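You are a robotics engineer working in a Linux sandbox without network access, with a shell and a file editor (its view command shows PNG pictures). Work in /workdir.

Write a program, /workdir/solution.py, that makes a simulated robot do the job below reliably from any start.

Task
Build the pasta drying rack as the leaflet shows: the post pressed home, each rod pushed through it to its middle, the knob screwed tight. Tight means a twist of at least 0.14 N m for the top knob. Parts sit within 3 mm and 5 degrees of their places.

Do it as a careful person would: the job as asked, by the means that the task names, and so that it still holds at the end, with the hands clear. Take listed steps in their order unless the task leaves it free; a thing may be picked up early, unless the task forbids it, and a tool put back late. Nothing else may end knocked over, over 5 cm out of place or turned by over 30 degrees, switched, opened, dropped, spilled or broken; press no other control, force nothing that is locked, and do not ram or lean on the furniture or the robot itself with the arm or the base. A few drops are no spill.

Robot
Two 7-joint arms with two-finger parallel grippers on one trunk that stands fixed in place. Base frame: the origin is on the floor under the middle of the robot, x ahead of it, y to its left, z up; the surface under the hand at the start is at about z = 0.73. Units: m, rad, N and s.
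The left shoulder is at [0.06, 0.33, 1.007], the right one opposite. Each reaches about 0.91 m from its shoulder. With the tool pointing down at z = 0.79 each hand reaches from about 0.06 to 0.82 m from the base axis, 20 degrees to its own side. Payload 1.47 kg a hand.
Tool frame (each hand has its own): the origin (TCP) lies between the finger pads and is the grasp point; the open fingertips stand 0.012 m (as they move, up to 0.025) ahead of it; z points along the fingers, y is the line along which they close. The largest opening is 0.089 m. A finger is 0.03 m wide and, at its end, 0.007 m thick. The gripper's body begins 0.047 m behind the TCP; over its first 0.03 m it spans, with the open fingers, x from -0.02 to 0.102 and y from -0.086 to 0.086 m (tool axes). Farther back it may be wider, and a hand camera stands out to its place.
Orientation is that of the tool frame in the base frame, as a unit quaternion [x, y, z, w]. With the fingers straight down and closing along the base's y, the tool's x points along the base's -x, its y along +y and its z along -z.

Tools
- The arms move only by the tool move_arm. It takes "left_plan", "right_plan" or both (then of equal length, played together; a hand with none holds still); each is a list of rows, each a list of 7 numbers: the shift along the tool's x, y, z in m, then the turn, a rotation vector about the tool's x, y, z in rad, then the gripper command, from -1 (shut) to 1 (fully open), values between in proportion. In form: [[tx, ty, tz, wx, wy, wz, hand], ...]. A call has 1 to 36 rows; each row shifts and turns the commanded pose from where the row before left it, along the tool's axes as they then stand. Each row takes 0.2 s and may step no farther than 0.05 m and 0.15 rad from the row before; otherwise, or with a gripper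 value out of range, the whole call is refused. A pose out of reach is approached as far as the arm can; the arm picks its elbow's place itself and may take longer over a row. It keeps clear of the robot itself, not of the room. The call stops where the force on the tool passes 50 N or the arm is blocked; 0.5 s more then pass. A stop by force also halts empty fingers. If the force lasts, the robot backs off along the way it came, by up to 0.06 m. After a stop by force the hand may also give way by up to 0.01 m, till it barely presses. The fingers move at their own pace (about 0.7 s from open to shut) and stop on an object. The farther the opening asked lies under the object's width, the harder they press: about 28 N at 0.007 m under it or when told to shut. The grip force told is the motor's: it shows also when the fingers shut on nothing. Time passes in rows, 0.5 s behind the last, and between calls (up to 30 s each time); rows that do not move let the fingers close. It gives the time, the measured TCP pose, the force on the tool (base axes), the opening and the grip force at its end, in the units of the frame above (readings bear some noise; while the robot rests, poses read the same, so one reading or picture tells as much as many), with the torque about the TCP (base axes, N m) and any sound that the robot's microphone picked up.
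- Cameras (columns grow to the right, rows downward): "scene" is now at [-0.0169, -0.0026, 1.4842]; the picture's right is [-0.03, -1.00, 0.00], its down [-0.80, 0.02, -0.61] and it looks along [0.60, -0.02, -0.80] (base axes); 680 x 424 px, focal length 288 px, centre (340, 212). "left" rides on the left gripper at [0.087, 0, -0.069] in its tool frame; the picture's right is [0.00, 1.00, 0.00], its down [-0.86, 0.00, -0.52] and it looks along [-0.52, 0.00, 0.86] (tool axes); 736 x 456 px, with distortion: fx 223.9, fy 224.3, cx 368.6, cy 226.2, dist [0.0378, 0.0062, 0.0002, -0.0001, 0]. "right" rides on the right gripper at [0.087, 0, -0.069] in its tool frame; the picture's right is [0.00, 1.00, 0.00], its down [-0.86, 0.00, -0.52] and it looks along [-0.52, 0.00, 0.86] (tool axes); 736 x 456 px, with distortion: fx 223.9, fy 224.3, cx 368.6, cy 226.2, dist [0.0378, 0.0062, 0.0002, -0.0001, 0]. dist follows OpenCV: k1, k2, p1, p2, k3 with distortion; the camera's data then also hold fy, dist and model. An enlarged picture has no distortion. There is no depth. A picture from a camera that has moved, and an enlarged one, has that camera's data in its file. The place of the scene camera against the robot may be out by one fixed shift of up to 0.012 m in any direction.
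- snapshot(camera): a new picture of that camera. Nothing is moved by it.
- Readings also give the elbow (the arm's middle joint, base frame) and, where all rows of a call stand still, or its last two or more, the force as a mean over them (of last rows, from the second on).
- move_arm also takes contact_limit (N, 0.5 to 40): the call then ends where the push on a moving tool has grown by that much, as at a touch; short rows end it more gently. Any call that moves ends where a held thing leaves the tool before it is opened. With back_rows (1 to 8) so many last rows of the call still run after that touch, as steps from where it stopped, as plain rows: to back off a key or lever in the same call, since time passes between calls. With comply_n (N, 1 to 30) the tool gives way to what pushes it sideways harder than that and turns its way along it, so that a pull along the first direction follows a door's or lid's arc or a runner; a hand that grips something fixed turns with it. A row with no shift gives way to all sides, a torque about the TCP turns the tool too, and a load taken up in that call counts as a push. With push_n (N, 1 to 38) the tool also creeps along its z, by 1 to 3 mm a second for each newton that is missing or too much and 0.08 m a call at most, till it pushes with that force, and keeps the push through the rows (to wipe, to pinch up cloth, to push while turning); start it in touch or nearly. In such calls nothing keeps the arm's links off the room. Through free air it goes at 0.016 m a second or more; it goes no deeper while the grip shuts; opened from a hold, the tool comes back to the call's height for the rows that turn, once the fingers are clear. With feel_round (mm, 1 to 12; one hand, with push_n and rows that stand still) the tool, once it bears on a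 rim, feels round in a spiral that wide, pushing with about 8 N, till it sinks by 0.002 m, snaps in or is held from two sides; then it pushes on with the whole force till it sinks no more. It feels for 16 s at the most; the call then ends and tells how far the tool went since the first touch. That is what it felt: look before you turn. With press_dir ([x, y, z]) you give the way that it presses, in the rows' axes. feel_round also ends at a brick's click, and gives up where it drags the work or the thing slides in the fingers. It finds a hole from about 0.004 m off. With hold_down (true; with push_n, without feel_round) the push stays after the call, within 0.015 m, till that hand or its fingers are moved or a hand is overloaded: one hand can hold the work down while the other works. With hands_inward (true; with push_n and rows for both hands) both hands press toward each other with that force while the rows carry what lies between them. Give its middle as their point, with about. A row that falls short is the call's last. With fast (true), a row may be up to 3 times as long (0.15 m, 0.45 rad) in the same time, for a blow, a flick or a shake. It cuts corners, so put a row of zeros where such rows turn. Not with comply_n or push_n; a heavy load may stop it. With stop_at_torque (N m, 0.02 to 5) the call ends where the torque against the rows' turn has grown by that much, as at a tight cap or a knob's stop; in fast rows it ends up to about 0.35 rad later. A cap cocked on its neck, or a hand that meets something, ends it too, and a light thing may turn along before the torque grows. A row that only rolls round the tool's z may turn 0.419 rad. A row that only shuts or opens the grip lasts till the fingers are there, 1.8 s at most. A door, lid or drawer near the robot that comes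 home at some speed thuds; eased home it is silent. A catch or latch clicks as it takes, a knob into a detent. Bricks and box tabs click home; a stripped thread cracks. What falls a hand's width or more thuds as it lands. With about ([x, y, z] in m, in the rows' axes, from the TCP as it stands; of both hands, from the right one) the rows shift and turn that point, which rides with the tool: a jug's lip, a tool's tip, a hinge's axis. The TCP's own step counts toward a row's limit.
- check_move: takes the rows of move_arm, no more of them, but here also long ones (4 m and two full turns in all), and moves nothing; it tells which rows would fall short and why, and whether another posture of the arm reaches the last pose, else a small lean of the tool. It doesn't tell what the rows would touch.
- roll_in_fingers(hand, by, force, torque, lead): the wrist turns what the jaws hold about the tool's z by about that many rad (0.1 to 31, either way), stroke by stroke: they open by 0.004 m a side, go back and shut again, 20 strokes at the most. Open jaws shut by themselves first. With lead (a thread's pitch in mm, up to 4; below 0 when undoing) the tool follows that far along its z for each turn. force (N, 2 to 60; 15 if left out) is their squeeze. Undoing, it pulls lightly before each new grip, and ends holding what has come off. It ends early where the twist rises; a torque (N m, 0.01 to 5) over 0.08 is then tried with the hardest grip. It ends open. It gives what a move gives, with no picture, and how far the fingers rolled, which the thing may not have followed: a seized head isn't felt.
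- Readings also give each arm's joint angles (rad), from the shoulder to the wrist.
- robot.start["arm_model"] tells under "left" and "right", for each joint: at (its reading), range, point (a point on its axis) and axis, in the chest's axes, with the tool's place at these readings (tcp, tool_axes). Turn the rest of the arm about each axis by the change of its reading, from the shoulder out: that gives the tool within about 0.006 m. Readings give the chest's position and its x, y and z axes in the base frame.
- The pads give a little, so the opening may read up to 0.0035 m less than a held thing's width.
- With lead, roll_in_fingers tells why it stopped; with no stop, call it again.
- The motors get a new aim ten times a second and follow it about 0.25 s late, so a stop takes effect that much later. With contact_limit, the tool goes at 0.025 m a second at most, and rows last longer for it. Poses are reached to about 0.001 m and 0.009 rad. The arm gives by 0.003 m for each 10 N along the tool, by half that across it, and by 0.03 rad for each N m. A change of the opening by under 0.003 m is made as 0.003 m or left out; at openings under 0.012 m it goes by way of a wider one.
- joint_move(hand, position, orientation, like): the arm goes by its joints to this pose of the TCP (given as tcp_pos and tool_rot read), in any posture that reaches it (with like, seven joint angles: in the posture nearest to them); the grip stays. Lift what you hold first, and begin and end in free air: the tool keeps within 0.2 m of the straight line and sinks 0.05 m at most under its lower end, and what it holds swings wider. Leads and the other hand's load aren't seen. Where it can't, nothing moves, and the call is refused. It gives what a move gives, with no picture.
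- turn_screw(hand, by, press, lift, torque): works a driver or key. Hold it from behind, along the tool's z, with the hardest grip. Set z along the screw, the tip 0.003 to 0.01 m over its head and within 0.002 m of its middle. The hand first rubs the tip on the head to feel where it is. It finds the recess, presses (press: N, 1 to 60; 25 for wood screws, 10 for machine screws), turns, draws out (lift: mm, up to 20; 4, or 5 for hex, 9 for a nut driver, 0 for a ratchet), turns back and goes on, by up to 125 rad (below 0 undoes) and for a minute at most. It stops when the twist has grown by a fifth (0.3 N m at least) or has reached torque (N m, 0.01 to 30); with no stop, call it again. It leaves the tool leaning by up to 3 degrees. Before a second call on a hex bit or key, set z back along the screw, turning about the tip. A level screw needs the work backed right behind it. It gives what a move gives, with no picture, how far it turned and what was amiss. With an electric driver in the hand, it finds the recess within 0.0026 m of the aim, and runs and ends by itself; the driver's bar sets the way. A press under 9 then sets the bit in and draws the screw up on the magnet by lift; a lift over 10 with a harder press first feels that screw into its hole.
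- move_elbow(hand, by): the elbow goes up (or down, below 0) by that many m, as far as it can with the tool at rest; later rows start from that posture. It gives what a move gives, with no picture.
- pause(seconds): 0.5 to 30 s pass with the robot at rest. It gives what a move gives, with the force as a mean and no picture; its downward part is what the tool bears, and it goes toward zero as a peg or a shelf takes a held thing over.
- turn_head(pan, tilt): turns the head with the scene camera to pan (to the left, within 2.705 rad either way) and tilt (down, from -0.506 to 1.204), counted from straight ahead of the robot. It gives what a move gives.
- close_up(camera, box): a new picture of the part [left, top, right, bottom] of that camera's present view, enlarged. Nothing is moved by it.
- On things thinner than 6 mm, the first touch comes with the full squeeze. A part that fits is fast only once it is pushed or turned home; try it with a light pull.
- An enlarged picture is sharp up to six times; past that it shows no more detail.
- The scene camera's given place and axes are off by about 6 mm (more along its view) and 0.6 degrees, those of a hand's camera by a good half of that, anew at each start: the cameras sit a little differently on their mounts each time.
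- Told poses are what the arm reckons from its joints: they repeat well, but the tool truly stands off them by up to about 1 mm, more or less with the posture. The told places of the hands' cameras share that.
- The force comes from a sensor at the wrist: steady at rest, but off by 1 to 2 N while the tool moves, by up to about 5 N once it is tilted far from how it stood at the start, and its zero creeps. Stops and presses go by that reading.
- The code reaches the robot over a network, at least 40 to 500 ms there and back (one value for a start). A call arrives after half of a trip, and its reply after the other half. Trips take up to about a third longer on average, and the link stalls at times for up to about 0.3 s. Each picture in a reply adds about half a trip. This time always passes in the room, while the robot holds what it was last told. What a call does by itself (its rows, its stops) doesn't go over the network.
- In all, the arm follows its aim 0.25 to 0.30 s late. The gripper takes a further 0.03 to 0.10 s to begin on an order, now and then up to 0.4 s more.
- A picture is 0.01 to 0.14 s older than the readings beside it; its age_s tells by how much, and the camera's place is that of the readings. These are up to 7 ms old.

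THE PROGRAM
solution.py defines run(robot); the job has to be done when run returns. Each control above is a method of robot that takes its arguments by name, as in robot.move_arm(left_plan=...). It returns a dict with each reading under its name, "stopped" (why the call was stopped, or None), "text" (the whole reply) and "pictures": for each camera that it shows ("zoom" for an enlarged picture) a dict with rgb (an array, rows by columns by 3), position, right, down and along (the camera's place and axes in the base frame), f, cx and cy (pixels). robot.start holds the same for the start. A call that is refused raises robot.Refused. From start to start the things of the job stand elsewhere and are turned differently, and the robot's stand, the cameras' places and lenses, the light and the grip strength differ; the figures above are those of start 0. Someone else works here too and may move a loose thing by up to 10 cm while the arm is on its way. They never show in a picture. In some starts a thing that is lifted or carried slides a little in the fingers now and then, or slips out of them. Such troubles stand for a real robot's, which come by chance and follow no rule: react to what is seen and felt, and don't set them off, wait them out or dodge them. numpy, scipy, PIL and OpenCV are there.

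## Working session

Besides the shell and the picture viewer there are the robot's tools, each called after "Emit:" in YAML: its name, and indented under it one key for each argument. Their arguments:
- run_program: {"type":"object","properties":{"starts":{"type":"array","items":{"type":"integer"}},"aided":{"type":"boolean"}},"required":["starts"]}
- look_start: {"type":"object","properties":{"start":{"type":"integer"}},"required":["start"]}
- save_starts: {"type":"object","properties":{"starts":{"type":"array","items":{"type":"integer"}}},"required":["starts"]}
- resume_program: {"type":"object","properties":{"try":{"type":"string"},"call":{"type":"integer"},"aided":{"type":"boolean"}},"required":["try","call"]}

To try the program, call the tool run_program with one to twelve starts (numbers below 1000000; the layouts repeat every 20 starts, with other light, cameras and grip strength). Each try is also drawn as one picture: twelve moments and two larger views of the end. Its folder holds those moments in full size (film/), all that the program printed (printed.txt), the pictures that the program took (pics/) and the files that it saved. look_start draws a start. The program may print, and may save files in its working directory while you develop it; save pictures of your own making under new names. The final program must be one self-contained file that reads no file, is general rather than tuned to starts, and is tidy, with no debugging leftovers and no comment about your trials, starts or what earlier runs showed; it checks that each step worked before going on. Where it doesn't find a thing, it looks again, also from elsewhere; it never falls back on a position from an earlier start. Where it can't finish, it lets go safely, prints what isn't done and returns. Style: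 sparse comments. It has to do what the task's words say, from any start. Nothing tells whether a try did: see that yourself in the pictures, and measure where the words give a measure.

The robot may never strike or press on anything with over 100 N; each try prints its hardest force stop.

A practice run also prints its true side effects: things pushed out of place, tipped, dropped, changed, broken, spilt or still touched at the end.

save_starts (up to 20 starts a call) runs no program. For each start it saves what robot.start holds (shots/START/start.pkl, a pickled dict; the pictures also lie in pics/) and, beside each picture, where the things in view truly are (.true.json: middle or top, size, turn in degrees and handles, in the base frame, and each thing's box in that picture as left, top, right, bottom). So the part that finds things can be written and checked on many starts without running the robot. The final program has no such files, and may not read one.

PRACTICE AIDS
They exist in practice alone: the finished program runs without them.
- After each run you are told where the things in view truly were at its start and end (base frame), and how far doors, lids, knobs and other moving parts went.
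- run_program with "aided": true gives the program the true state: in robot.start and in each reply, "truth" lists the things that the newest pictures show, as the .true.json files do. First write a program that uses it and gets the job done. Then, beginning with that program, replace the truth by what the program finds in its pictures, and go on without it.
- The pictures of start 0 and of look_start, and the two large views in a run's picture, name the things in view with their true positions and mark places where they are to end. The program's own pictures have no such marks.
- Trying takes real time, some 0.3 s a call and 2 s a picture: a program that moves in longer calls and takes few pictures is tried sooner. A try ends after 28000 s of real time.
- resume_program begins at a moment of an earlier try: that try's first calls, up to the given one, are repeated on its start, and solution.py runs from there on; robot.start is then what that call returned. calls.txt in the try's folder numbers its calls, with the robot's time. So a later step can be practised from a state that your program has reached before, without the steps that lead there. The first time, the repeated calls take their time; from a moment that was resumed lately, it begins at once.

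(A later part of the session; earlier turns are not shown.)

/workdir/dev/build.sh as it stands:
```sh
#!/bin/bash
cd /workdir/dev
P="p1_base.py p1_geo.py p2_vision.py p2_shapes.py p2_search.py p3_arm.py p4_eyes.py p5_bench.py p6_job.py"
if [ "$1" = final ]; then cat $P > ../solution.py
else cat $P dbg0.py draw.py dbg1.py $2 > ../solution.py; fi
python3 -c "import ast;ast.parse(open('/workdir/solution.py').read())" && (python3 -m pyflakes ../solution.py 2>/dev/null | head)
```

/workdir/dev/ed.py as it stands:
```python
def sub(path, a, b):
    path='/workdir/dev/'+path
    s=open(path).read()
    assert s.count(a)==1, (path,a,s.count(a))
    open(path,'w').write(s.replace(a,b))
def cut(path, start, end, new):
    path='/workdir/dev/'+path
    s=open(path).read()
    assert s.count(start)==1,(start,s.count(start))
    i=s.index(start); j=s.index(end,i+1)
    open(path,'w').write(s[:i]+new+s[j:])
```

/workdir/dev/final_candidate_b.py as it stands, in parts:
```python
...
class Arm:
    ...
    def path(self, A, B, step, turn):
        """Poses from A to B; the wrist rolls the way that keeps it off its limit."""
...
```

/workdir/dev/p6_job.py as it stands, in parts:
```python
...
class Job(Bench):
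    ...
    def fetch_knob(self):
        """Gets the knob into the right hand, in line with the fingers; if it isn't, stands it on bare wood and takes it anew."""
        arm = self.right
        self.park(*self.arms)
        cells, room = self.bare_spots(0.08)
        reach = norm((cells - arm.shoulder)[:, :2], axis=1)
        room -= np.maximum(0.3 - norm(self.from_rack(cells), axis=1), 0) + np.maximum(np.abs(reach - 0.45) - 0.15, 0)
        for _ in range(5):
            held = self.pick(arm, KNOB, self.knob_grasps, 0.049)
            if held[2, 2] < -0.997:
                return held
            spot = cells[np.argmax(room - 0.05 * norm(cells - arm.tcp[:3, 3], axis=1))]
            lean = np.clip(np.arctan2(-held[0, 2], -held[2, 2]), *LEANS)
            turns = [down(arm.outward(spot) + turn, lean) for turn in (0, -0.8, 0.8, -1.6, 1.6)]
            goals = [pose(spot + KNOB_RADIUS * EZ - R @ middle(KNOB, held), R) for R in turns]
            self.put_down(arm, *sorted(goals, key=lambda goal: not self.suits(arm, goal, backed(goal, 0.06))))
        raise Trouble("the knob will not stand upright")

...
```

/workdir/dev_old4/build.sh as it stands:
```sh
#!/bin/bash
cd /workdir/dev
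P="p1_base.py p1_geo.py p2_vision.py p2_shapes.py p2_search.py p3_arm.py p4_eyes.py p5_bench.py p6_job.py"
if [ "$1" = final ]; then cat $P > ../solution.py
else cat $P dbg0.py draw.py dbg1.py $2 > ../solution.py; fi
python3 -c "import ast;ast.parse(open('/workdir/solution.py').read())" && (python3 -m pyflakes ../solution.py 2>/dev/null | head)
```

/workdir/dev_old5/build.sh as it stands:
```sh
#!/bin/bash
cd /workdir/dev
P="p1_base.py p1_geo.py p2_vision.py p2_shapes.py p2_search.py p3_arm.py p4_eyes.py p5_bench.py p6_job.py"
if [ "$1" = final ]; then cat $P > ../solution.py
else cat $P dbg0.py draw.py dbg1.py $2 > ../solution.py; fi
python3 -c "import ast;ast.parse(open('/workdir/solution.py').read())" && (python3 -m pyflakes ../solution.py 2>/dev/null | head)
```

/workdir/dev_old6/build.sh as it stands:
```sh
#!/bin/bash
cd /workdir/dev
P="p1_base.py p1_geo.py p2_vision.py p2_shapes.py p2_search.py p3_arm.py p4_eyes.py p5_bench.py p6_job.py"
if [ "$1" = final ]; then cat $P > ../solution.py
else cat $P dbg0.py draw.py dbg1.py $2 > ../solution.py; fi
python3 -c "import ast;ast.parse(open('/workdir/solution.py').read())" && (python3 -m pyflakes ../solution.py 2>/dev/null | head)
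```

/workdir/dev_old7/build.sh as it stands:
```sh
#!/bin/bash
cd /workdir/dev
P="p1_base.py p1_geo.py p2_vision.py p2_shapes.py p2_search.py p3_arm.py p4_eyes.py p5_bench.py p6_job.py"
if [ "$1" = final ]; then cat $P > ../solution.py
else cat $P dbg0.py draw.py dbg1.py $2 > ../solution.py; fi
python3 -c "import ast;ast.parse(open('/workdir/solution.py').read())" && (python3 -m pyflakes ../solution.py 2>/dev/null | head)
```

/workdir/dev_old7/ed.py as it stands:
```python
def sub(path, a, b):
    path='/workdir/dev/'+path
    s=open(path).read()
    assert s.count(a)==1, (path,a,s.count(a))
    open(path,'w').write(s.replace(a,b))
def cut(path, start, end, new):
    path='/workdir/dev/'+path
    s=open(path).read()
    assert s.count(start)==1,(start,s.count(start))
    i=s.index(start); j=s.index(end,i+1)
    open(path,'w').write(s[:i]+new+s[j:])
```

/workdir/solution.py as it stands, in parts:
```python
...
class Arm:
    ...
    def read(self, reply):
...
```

```bash
cd /workdir; python3 - <<'E'
import sys
sys.path.insert(0,'dev')
from ed import sub
sub('p6_job.py','''        """Gets the knob into the right hand, in line with the fingers; if it isn't, stands it on bare wood and takes it anew."""
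''','''        """Gets the knob into the right hand, in line with the fingers and with the wrist bent the usual way.
        Failing that, stands it on bare wood and takes it anew."""
''')
sub('p6_job.py','''            if held[2, 2] < -0.997:
''','''            if held[2, 2] < -0.997 and arm.joints[5] > 0:
''')
E
grep "rod offset" runs/037_start165/log.txt | sed 's/  */ /g' | cut -c1-200 | head -8; awk '/== step 12/{f=1} /== step 13/{f=0} f' runs/037_start158/log.txt | grep -B9 -A2 "take False" | grep -v "pic" | sed 's/array(//g; s/, /,/g; s/  */ /g' | cut -c1-220; cat dev/dbg0.py
```

```text
 rod offset 0 [ 0.07 -3.11 124.07 1.8 -0.1 -0. ] at [0.525 0.0235 0.8788] rack [ 535.72 -100.27 729.53 0.16 0.12 175.07] true [0.525, 0.025, 0.879]
 rod offset 0 [ 0.22 -0.17 0.1 0.04 -0.3 0. ] at [ 0.536 -0.1002 0.882 ] rack [ 535.88 -100.46 729.68 0.17 0.12 175.08] true [0.537, -0.098, 0.882]
 rod offset 1 [ -0.08 -2.98 124.67 1.76 -0.25 -0. ] at [0.5232 0.0232 0.8984] rack [ 534.9 -101.07 729.43 0.12 0.13 155.55] true [0.524, 0.025, 0.898]
 rod offset 1 [ 0.13 -0.11 -0.36 0.04 -0.16 0. ] at [ 0.5349 -0.1011 0.9012] rack [ 534.82 -100.95 729.26 0.08 0.1 155.59] true [0.536, -0.099, 0.901]
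 rod offset 2 [ 0.09 -3.12 124.07 1.87 0.05 0. ] at [0.5215 0.0213 0.9175] rack [ 533.42 -102.35 729.11 0.08 0.11 135.61] true [0.522, 0.023, 0.918]
 rod offset 2 [ 0.12 -0.08 -0.35 0.1 0.14 -0. ] at [ 0.5339 -0.1025 0.9203] rack [ 533.84 -102.31 728.84 0.05 0.09 135.53] true [0.535, -0.1, 0.921]
 rod offset 3 [ -0.06 -2.97 124.28 1.82 -0.14 -0. ] at [0.5217 0.02 0.9372] rack [ 533.13 -103.84 729.11 0.05 0.06 115.43] true [0.522, 0.022, 0.937]
 rod offset 3 [ 0.19 -0.1 -0.37 -0.01 0.07 -0. ] at [ 0.5331 -0.1036 0.9397] rack [ 533.11 -103.22 728.65 0.02 0.03 115.39] true [0.534, -0.102, 0.94]
 route left len 0.24 top 0.95 room 0.025
#568 check ok 12
#569 t=937.1 L n=11 p=[0.6472,0.0735,0.8371] F=[-0.3,-0.9,0.0] T=[0.13,-0.04,-0.03] op=0.0192/0.0 q=[3.0,-1.2,-2.0,1.0,-0.9,1.6,0.7] ey=0.31 
#571 t=940.8 L n=5 contact_limit=6 p=[0.6339,0.073,0.7747] F=[-0.4,-1.0,0.2] T=[0.15,-0.06,-0.04] op=0.0192/0.0 q=[3.0,-1.3,-2.0,1.1,-0.9,1.5,0.8] ey=0.33 
#572 t=941.7 L n=1 p=[0.634,0.0729,0.775] F=[-0.45,-0.99,-0.06] T=[0.15,-0.04,-0.04] op=0.0152/0.1 q=[3.0,-1.3,-2.0,1.1,-0.9,1.5,0.8] ey=0.33 
#573 t=943.1 L n=2 contact_limit=6 p=[0.634,0.0729,0.7737] F=[-0.2,-0.6,0.8] T=[0.11,-0.01,-0.03] op=0.0152/0.0 q=[3.0,-1.3,-2.0,1.1,-0.9,1.5,0.8] ey=0.33 ['stopped in row 2 (left hand): touch']
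#574 t=944.6 L n=1 p=[0.634,0.073,0.7738] F=[-0.25,-0.71,0.4] T=[0.12,-0.03,-0.03] op=0.0192/0.2 q=[3.0,-1.3,-2.0,1.1,-0.9,1.5,0.8] ey=0.33 
#575 t=945.7 L n=2 p=[0.6456,0.0723,0.8322] F=[-0.3,-0.8,-0.4] T=[0.13,-0.02,-0.03] op=0.0192/0.2 q=[3.0,-1.2,-2.0,1.0,-0.9,1.6,0.8] ey=0.31 
 take False [633.17 73.68 769.85 179.07 0.14 -18.15]
 d069 bad_take [[0.96],[0.96]]
 route left len 0.26 top 0.95 room 0.013

import pickle as _pk, time as _time
from PIL import Image as _Image
np.set_printoptions(precision=4, suppress=True, linewidth=200)
_LOG = None
def log(*a):
    global _LOG
    if _LOG is None: _LOG = open('log.txt', 'w')
    print(*a, file=_LOG); _LOG.flush()
class Spy:
    def __init__(s, r): s.r = r; s.start = r.start; s.Refused = r.Refused; s.n = 0; s.last = r.start; s.npic = 0; s.truth = r.start.get('truth')
    def __getattr__(s, name):
        f = getattr(s.r, name)
        def call(**kw):
            s.n += 1
            try: r = f(**kw)
            except s.r.Refused as e:
                log(f'#{s.n} {name} REFUSED {e}'); raise
            if r.get('truth'): s.truth = r['truth']
            if name in ('snapshot', 'close_up'):
                s.npic += 1
                log(f"#{s.n} pic{s.npic} {kw['camera']}")
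            elif name == 'check_move':
                log(f'#{s.n} check', 'ok' if 'every row' in r['text'] else r['text'][:260].replace('\n', ' '), len(kw.get('left_plan', kw.get('right_plan'))))
            else:
                s.last = r
                hs = [h for h in ('left', 'right') if h + '_plan' in kw or kw.get('hand') == h] or ['left', 'right']
                known = ('tcp_pos','tool_rot','contact_force','mean force','wrist_torque','opening','finger_force','joint angles','elbow','chest ','head pan','joints allow')
                extra = [l for l in r['text'].split('\n') if not any(k in l.split(':')[0] for k in known) and not l.startswith('t:')]
                for h in hs:
                    o = ' '.join(f'{k}={np.round(v, 2) if k in ("press_dir", "by") else v}' for k, v in kw.items() if not k.endswith('_plan') and k not in ('position', 'orientation', 'like', 'hand'))
                    extra = [e.replace('the force on the tool changed by as much as was asked; the commanded pose now lies on the row\'s line, as far along as the tool got', 'touch') for e in extra]
                    log(f"#{s.n} t={r['t']} {name if name != 'move_arm' else ''} {h[0].upper()} n={len(kw.get(h + '_plan', []))} {o or ''} p={r[h + '_tcp_pos']} F={r.get(h + '_mean force', r[h + '_contact_force'])} T={r[h + '_wrist_torque']} op={r[h + '_opening']}/{r[h + '_finger_force']} q={[round(v, 1) for v in r[h + '_joint angles']]} ey={r[h + '_elbow'][1]:.2f} {extra or ''}")
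            return r
        return call
```

```bash
cd /workdir && dev/build.sh final && wc solution.py && python3 -c "import ast;ast.parse(open('solution.py').read())" && python3 -m pyflakes solution.py 2>&1 | head; grep -n "open(\|pickle\|truth\|np.save\|imwrite" solution.py | head
```

```text
 1773 10923 86757 solution.py
python3.13: No module named pyflakes
```

```bash
cd /workdir && sed -n 1,420p solution.py
```

```text
"""Builds the pasta drying rack: feet, post, nine rods, knob."""
from contextlib import suppress
from itertools import product

import cv2
import numpy as np
from numpy.linalg import inv, norm
from scipy.spatial.distance import cdist
from scipy.spatial.transform import Rotation

PI = np.pi
EX, EY, EZ = np.eye(3)
MM = 0.001
DEG = PI / 180
FULL_OPENING = 0.089


class Trouble(Exception):
    """A step didn't work out."""


class OutOfReach(Trouble):
    """No way was found to any of the poses asked for."""


def unit(v):
    v = np.asarray(v, float)
    return v / np.maximum(norm(v, axis=-1, keepdims=True), 1e-12)


def rot(w):
    return Rotation.from_rotvec(np.asarray(w, float)).as_matrix()


def rotvec(R):
    return Rotation.from_matrix(R).as_rotvec()


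def pose(p=(0, 0, 0), R=None):
    T = np.eye(4)
    T[:3, 3] = p
    if R is not None:
        T[:3, :3] = R
    return T


def spin(w):
    return pose(R=rot(w))


def carry(T, X):
    return np.asarray(X, float) @ T[:3, :3].T + T[:3, 3]


def wrap(a, period=2 * PI):
    return (a + period / 2) % period - period / 2


def heading(v):
    return np.arctan2(v[1], v[0])


def toward(a):
    return np.stack([np.cos(a), np.sin(a), 0 * np.asarray(a)], -1)


def down(azimuth, lean=0.0):
    """Fingers down with the camera toward azimuth; lean tips the wrist to the camera's side."""
    return rot(EZ * azimuth) @ rot(EY * lean) @ np.diag([1.0, -1.0, -1.0])


def between(a, b):
    """The least rotation vector that takes direction a to b."""
    axis = np.cross(a, b)
    return unit(axis) * np.arctan2(norm(axis), np.dot(a, b))


def levelled(T):
    return pose(T[:3, 3], rot(between(T[:3, 2], EZ)) @ T[:3, :3])


def backed(T, distance):
    """The tool pose T, drawn back along the fingers."""
    return T @ pose(-EZ * distance)


def raised(T, height):
    return pose(EZ * height) @ T


def camera_pose(pic):
    axes = np.column_stack([pic["right"], pic["down"], pic["along"]])
    return pose(pic["position"], Rotation.from_matrix(axes).as_matrix())


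# The kit's dimensions; FOOT, NOTCH, MORTISE and TENON are half-widths, then the height.
FOOT = (0.12, 0.023, 0.03)
FOOT_END, FOOT_FLAT, NOTCH, BEVEL = 0.018, 0.06, 0.0237, 0.002
MORTISE = (0.0126, 0.0076)
TENON, TENON_BEVEL = (0.012, 0.007, 0.0268), 0.0025
POST_RADIUS, POST_HEIGHT, STUD_HEIGHT = 0.018, 0.3, 0.013
HOLE_RADIUS = 0.0063
HOLES = [(0.1225 + 0.01954 * k, (100 + 20 * k) * DEG) for k in range(9)]
PLAIN_HOLES = HOLES[:7] + HOLES[8:]
ROD_RADIUS, ROD_HALF = 0.006, 0.15
KNOB_RADIUS, KNOB_HEIGHT = 0.017, 0.03
KNOB_PITCH = 1.0  # mm a turn


class Frame:
    """A pose to be estimated, with how far it may lie from its first guess (own axes)."""

    def __init__(self, T, shift=0.0, turn=0.0):
        self.T, self.prior = T.copy(), T.copy()
        self.slack = np.r_[np.broadcast_to(shift, 3), np.broadcast_to(turn, 3)].astype(float)

    def restart(self, shift=0.0, turn=0.0):
        """Takes the present estimate as the first guess."""
        self.__init__(self.T, shift, turn)
        return self


def chain(frames):
    T = np.eye(4)
    for frame in frames:
        T = T @ frame.T
    return T


def colours(rgb):
    log = np.log(cv2.GaussianBlur(rgb.astype(np.float32), (0, 0), 0.8) + 4)
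    red, yellow = log[..., 0] - log[..., 1], log[..., 1] - log[..., 2]
    return np.dstack([log.mean(2), red - yellow, red + yellow])


def table_colour(rgb):
    """Brightness, hue and saturation of the bare table, the largest wooden area in view."""
    c = colours(rgb).reshape(-1, 3)
    c = c[c[:, 0] > 3.8]
    return np.median(c[c[:, 2] > np.percentile(c[:, 2], 93) - 0.15], axis=0)


def ramp(x, a, b):
    return np.clip((x - a) / (b - a), 0, 1)


def sample(image, uv):
    uv = uv.astype(np.float32)
    flat = uv.reshape(-1, uv.shape[-2], 2)
    out = cv2.remap(image, flat[..., 0], flat[..., 1], cv2.INTER_LINEAR, borderMode=cv2.BORDER_REPLICATE)
    return out.reshape(uv.shape[:-1] + image.shape[2:])


class View:
    """An undistorted picture, the frames that place its camera, what is wood in it and what blocks the sight."""

    def __init__(self, pic, frames, table, clutter=()):
        self.frames, self.clutter = frames, list(clutter)
        self.f, self.centre = pic["f"], np.array([pic["cx"], pic["cy"]])
        self.size = np.array(pic["rgb"].shape[1::-1])
        self.rgb = cv2.GaussianBlur(pic["rgb"].astype(np.float32), (0, 0), 0.7)
        bright, hue, sat = np.moveaxis(colours(pic["rgb"]) - table.astype(np.float32), 2, 0)
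        wood = ramp(sat, -0.26, -0.16)
        dark = ramp(hue + 0.12 * np.clip(sat - 0.05, 0, 0.4) + 0.04 * np.clip(-bright - 0.3, 0, 0.7), 0.025, 0.06)
        self.maps = {"dark": wood * dark, "pale": wood * ramp(-hue, 0.035, 0.07), "wood": wood, "bright": bright}

    def project(self, X):
        c = carry(inv(chain(self.frames)), X)
        depth = np.maximum(c[..., 2], 1e-3)
        return self.centre + self.f * c[..., :2] / depth[..., None], depth

    def shows(self, uv, border=2):
        return np.all((uv > border) & (uv < self.size - 1 - border), axis=-1)


class Body:
    def __init__(self, shape, *frames):
        self.shape, self.frames = shape, frames

    @property
    def T(self):
        return chain(self.frames)


def hidden(X, eye, bodies):
    """Which of the points X can't be seen from eye."""
    ray = eye - X
    length = norm(ray, axis=1, keepdims=True)
    out = np.zeros(len(X), bool)
    for body in bodies:
        back = inv(body.T)
        start, way = carry(back, X), (ray / length) @ back[:3, :3].T
        low, high = body.shape.box
        with np.errstate(divide="ignore", invalid="ignore"):
            t = np.stack([(low - start) / way, (high - start) / way])
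        near = np.maximum(np.nanmax(t.min(0), axis=1), 1.5 * MM)
        far = np.minimum(np.nanmin(t.max(0), axis=1), length[:, 0] - 0.02)
        k = np.flatnonzero((far > near) & ~out)
        t = near[k, None] + (far - near)[k, None] * np.linspace(0.02, 0.98, 20)
        out[k] = body.shape.inside(start[k, None] + t[..., None] * way[k, None]).any(1)
    return out


def in_line(X, eye, bodies):
    """Which of the points X have one of the bodies before or behind them."""
    return hidden(X + 0.4 * unit(X - eye), eye, bodies)


def find_edges(view, body, blockers, reach, rough):
    """Looks across the body's expected edges, within reach (m), for the real ones."""
    T, eye = body.T, chain(view.frames)[:3, 3]
    P, along, outward, outline = body.shape.edges(carry(inv(T), eye))
    X = carry(T, P)
    uv, depth = view.project(X)
    keep = view.shows(uv, 4) & (depth > 0.03) & (outline | (not rough))
    keep[keep] = ~hidden(X[keep], eye, blockers)
    if rough:
        alike = [other for other in blockers if other is not body and other.shape.wood == body.shape.wood]
        keep[keep] = ~in_line(X[keep], eye, alike)
    tangent = view.project(X + along @ T[:3, :3].T * 1e-4)[0] - uv
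    keep &= norm(tangent, axis=1) > 0.1e-4 * view.f / depth
    if keep.sum() < 3:
        return None
    P, X, uv, depth, tangent = P[keep], X[keep], uv[keep], depth[keep], unit(tangent[keep])
    normal = tangent[:, ::-1] * [1, -1]
    side = view.project(X + outward[keep] @ T[:3, :3].T * 1e-4)[0] - uv
    normal *= np.where(np.sum(side * normal, 1) < 0, -1, 1)[:, None]
    scale = view.f / depth
    span = np.maximum(reach * scale, 2.5)
    stride = np.maximum(span / 12, 0.5)
    across = np.arange(-18, 19) * stride[:, None]
    breadth = np.clip(0.5 * MM * scale, 0.7, 2.0)[:, None, None] * np.linspace(-1.5, 1.5, 5)[:, None]
    spots = (uv[:, None, None] + breadth[..., None] * tangent[:, None, None]
             + across[:, None, :, None] * normal[:, None, None])
    if rough:
        line = sample(view.maps[body.shape.wood], spots).mean(1)
        total = np.cumsum(line, axis=1)
        mean = (total[:, 4:] - total[:, :-4]) / 4
        score = np.pad(mean[:, :-5] - mean[:, 5:], ((0, 0), (5, 4)))
        least = 0.3
    else:
        line = sample(view.rgb, spots).mean(1)
        change = np.pad(line[:, 2:] - line[:, :-2], ((0, 0), (1, 1), (0, 0))) / (2 * stride[:, None, None])
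        tone = unit(line + 4)
        shade = np.sum(change * tone, 2)
        tint = norm(change - shade[..., None] * tone, axis=2)
        score = np.hypot(shade, 3 * tint) / (norm(line.mean(1), axis=1, keepdims=True) + 20)
        least = 0.012
    peak = (score >= np.roll(score, 1, 1)) & (score > np.roll(score, -1, 1))
    peak &= (np.abs(across) <= span[:, None]) & view.shows(spots[:, 2])
    best = np.argmax(score * peak * np.exp(-0.7 * (across / span[:, None]) ** 2), axis=1).clip(1, 35)
    k = np.arange(len(best))
    a, b, c = score[k, best - 1], score[k, best], score[k, best + 1]
    offset = across[k, best] + stride * np.clip(0.5 * (a - c) / np.minimum(a - 2 * b + c, -1e-9), -1, 1)
    weight = peak[k, best] * ramp(b, least, 2.5 * least) * ramp(sample(view.maps["wood"], spots[:, 2]).max(1), 0.1, 0.4)
    return {"P": P, "uv": uv + offset[:, None] * normal, "normal": normal, "weight": weight, "scale": scale}


def residuals(view, body, edges):
    X = carry(body.T, edges["P"])
    uv, depth = view.project(X)
    return np.sum((uv - edges["uv"]) * edges["normal"], axis=1), X, uv, depth


def improve(found, free, noise):
    """One robust Gauss-Newton step on all free frames."""
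    slot = {id(frame): 6 * i for i, frame in enumerate(free)}
    slack = np.maximum(np.concatenate([frame.slack for frame in free]), 1e-6)
    drift = [inv(frame.prior) @ frame.T for frame in free]
    H = np.diag(slack ** -2)
    g = np.concatenate([np.r_[D[:3, 3], rotvec(D[:3, :3])] for D in drift]) / slack ** 2
    for view, body, edges in found:
        r, X, uv, depth = residuals(view, body, edges)
        n = edges["normal"]
        pull = np.column_stack([n * view.f, -np.sum(n * (uv - view.centre), 1)]) / depth[:, None]
        pull = pull @ chain(view.frames)[:3, :3].T
        J = np.zeros((len(r), len(g)))
        for frames, sign in ((body.frames, 1), (view.frames, -1)):
            T = np.eye(4)
            for frame in frames:
                T = T @ frame.T
                if id(frame) in slot:
                    twist = np.hstack([pull @ T[:3, :3], np.cross(X - T[:3, 3], pull) @ T[:3, :3]])
                    J[:, slot[id(frame)]:slot[id(frame)] + 6] += sign * twist
        sigma = np.hypot(0.5, noise * edges["scale"])
        w = edges["weight"] / (1 + (r / sigma / 1.5) ** 2) ** 2 / (2 * sigma) ** 2
        H += J.T @ (J * w[:, None])
        g += J.T @ (w * r)
    step = -slack * np.linalg.solve(H * np.outer(slack, slack), g * slack)
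    for frame in free:
        s = step[slot[id(frame)]:][:6]
        frame.T = frame.T @ pose(s[:3], rot(s[3:]))


def fit(scenes, reach=8 * MM):
    """Fits bodies to pictures, from within reach (m) of their poses; scenes holds (view, bodies)."""
    frames = [f for view, bodies in scenes for part in [view, *bodies] for f in part.frames]
    free = list({id(f): f for f in frames if f.slack.any()}.values())
    stages = [(r, True) for r in reach * 0.6 ** np.r_[0, np.arange(8)] if r > 2 * MM]
    stages += [(r * MM, False) for r in (1.6, 1.2, 0.9, 0.7)]
    for span, rough in stages:
        found = [(view, body, find_edges(view, body, bodies + view.clutter, span, rough))
                 for view, bodies in scenes for body in bodies]
        found = [item for item in found if item[2]]
        for noise in (0.6, 0.35, 0.2):
            improve(found, free, noise * span)


def match(view, body, others=()):
    """The share of the body's expected edges that the view shows in their places."""
    edges = find_edges(view, body, [body, *others, *view.clutter], 0.7 * MM, False)
    if not edges:
        return 0.0
    met = np.abs(residuals(view, body, edges)[0]) < np.hypot(1.0, 0.5 * MM * edges["scale"])
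    return np.sum(met & (edges["weight"] > 0.3)) / (len(met) + 6)


def line_samples(a, b, n1, n2, gap):
    """Points on a straight edge between two faces with normals n1 and n2."""
    a, b = np.asarray(a, float), np.asarray(b, float)
    n = max(2, int(norm(b - a) / gap))
    P = a + (b - a) * ((np.arange(n) + 0.7) / (n + 0.4))[:, None]
    return np.stack(np.broadcast_arrays(P, unit(b - a), unit(n1), unit(n2)), 1)


def ring_samples(radius, z, slope1, slope2, n):
    """Points on a circle round z between two faces; slopes are the normals' elevations."""
    radial = toward((np.arange(n) + 0.5) * 2 * PI / n)
    normals = [radial * np.cos(s) + EZ * np.sin(s) for s in (slope1, slope2)]
    return np.stack([radial * radius + EZ * z, np.cross(EZ, radial), *normals], 1)


def facing(samples, eye):
    P, along, n1, n2 = np.moveaxis(samples, 1, 0)
    a, b = np.sum(unit(eye - P) * n1, 1), np.sum(unit(eye - P) * n2, 1)
    seen = (np.maximum(a, b) > 0.08) & (np.abs(a) + np.abs(b) > 0.1)
    return P[seen], along[seen], (n1 + n2)[seen], (np.minimum(a, b) < 0)[seen]


def limbs(radius, heights, eye):
    """The two outlines of a cylinder round z."""
    half = np.arccos(min(radius / max(norm(eye[:2]), 1e-6), 1))
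    radial = np.repeat(toward(heading(eye) + np.array([half, -half])), len(heights), axis=0)
    P = radial * radius + EZ * np.tile(heights, 2)[:, None]
    return P, 0 * P + EZ, radial, np.ones(len(P), bool)


def joined(*parts):
    return [np.concatenate(columns) for columns in zip(*parts)]


class Foot:
    """A half-lapped foot: x along it, z up from the middle of its sole."""
    wood = "dark"

    def __init__(self, notch_on_top):
        self.notch_on_top = notch_on_top
        L, W, H = FOOT
        self.box = np.array([[-L, -W, 0], [L, W, H]])
        if notch_on_top:
            half = [(L, 0), (L, FOOT_END), (FOOT_FLAT, H), (NOTCH + BEVEL, H), (NOTCH, H - BEVEL), (NOTCH, H / 2)]
            rims, (a, b) = [(H / 2, EZ), (0, -EZ)], MORTISE
        else:
            half = [(NOTCH, H / 2), (NOTCH, 0), (L, 0), (L, FOOT_END), (FOOT_FLAT, H)]
            rims, (b, a) = [(H, EZ), (H / 2, -EZ)], MORTISE
        corners = np.array([(x, 0, z) for x, z in half] + [(-x, 0, z) for x, z in half[::-1]])
        normals = unit(np.cross(np.roll(corners, -1, 0) - corners, -EY))
        parts = []
        for i, c in enumerate(corners):
            following = corners[(i + 1) % len(corners)]
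            if norm(following - c) > 0.01:
                parts += [line_samples(c + s * W * EY, following + s * W * EY, normals[i], s * EY, 0.005) for s in (1, -1)]
            concave = abs(abs(c[0]) - NOTCH) + abs(c[2] - H / 2) < 1e-6
            if normals[i] @ normals[i - 1] < 0.5 and not concave:
                parts.append(line_samples(c - W * EY, c + W * EY, normals[i], normals[i - 1], 0.003))
        for s, (rim, face) in product((1, -1), rims):
            parts.append(line_samples((s * a, -b, rim), (s * a, b, rim), face, face, 0.0015))
            parts.append(line_samples((-a, s * b, rim), (a, s * b, rim), face, face, 0.0015))
        self.samples = np.concatenate(parts)

    def edges(self, eye):
        P, along, outward, outline = facing(self.samples, eye)
        return P, along, outward, outline & (np.abs(P[:, 0]) > NOTCH + 2 * MM)

    def inside(self, P):
        x, y, z = np.abs(P[..., 0]), np.abs(P[..., 1]), P[..., 2]
        top = np.interp(x, [FOOT_FLAT, FOOT[0]], [FOOT[2], FOOT_END])
        notch = (x < NOTCH + 0.3 * MM) & ((z > FOOT[2] / 2 - 0.3 * MM) == self.notch_on_top)
        a, b = MORTISE if self.notch_on_top else MORTISE[::-1]
        return (z < top - 0.2 * MM) & (z > 0) & (x < FOOT[0]) & (y < FOOT[1] - 0.2 * MM) & ~notch & ~((x < a) & (y < b))


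class Post:
    """The post: z up from its shoulder, x along the wide side of its tenon."""
    wood = "pale"

    def __init__(self):
        R = POST_RADIUS
        self.box = np.array([[-R, -R, -TENON[2]], [R, R, POST_HEIGHT]])
        a, b, depth = TENON
        parts = [ring_samples(R, 0, 0, -PI / 2, 36), ring_samples(R, POST_HEIGHT, 0, PI / 2, 36)]
        for s in (1, -1):
            parts += [line_samples((s * a, t * b, -2 * MM), (s * a, t * b, 4 * MM - depth), s * EX, t * EY, 0.0015) for t in (1, -1)]
            parts.append(line_samples((TENON_BEVEL - a, s * b, -depth), (a - TENON_BEVEL, s * b, -depth), s * EY, -EZ, 0.0015))
        self.samples = np.concatenate(parts)
        t = (np.arange(20) + 0.5) * 2 * PI / 20
        side, up = HOLE_RADIUS * np.cos(t), HOLE_RADIUS * np.sin(t)
        out = np.sqrt(R ** 2 - side ** 2)
        rim = np.column_stack([out, side, up])
        rim = np.stack([rim, unit(np.column_stack([side * up / out, -up, side])), unit(rim * [1, 1, 0]), -unit(rim * [0, 1, 1])], 1)
        self.rims = np.concatenate([rim @ rot(EZ * (angle + flip)).T + np.outer([1, 0, 0, 0], EZ * height)
                                    for height, angle in PLAIN_HOLES for flip in (0, PI)])

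    def edges(self, eye):
        rims = self.rims[np.sum(unit(eye - self.rims[:, 0]) * self.rims[:, 2], 1) > 0.15]
        return joined(facing(self.samples, eye), limbs(POST_RADIUS, np.arange(0.003, POST_HEIGHT, 0.004), eye),
                      (rims[:, 0], rims[:, 1], rims[:, 3], np.zeros(len(rims), bool)))

    def inside(self, P):
        tenon = np.all(np.abs(P) < np.subtract(TENON, 0.2 * MM), axis=-1)
```

```bash
cd /workdir && cp solution.py final_candidate_1.py && tail -n 30 solution.py && grep -n "^def run" solution.py
```

```text
    def attempt(self, name, step, arguments):
        for again in range(7):
            try:
                if again:
                    self.recover()
                if again and self.rack:
                    self.find_rack()
                step(*arguments)
                return True
            except (Trouble, self.robot.Refused) as trouble:
                print(f"{name}: {trouble}")
        return False

    def work(self):
        steps = list(self.steps())
        while steps and self.attempt(*steps[0]):
            steps.pop(0)
        if not steps:
            print("the rack is built")
            return
        for arm in self.arms:
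            with suppress(Trouble, self.robot.Refused):
                self.free(arm)
                self.park(arm)
        print("not done:", ", ".join(name for name, _, _ in steps))


def run(robot):
    Job(robot).work()
1772:def run(robot):
```

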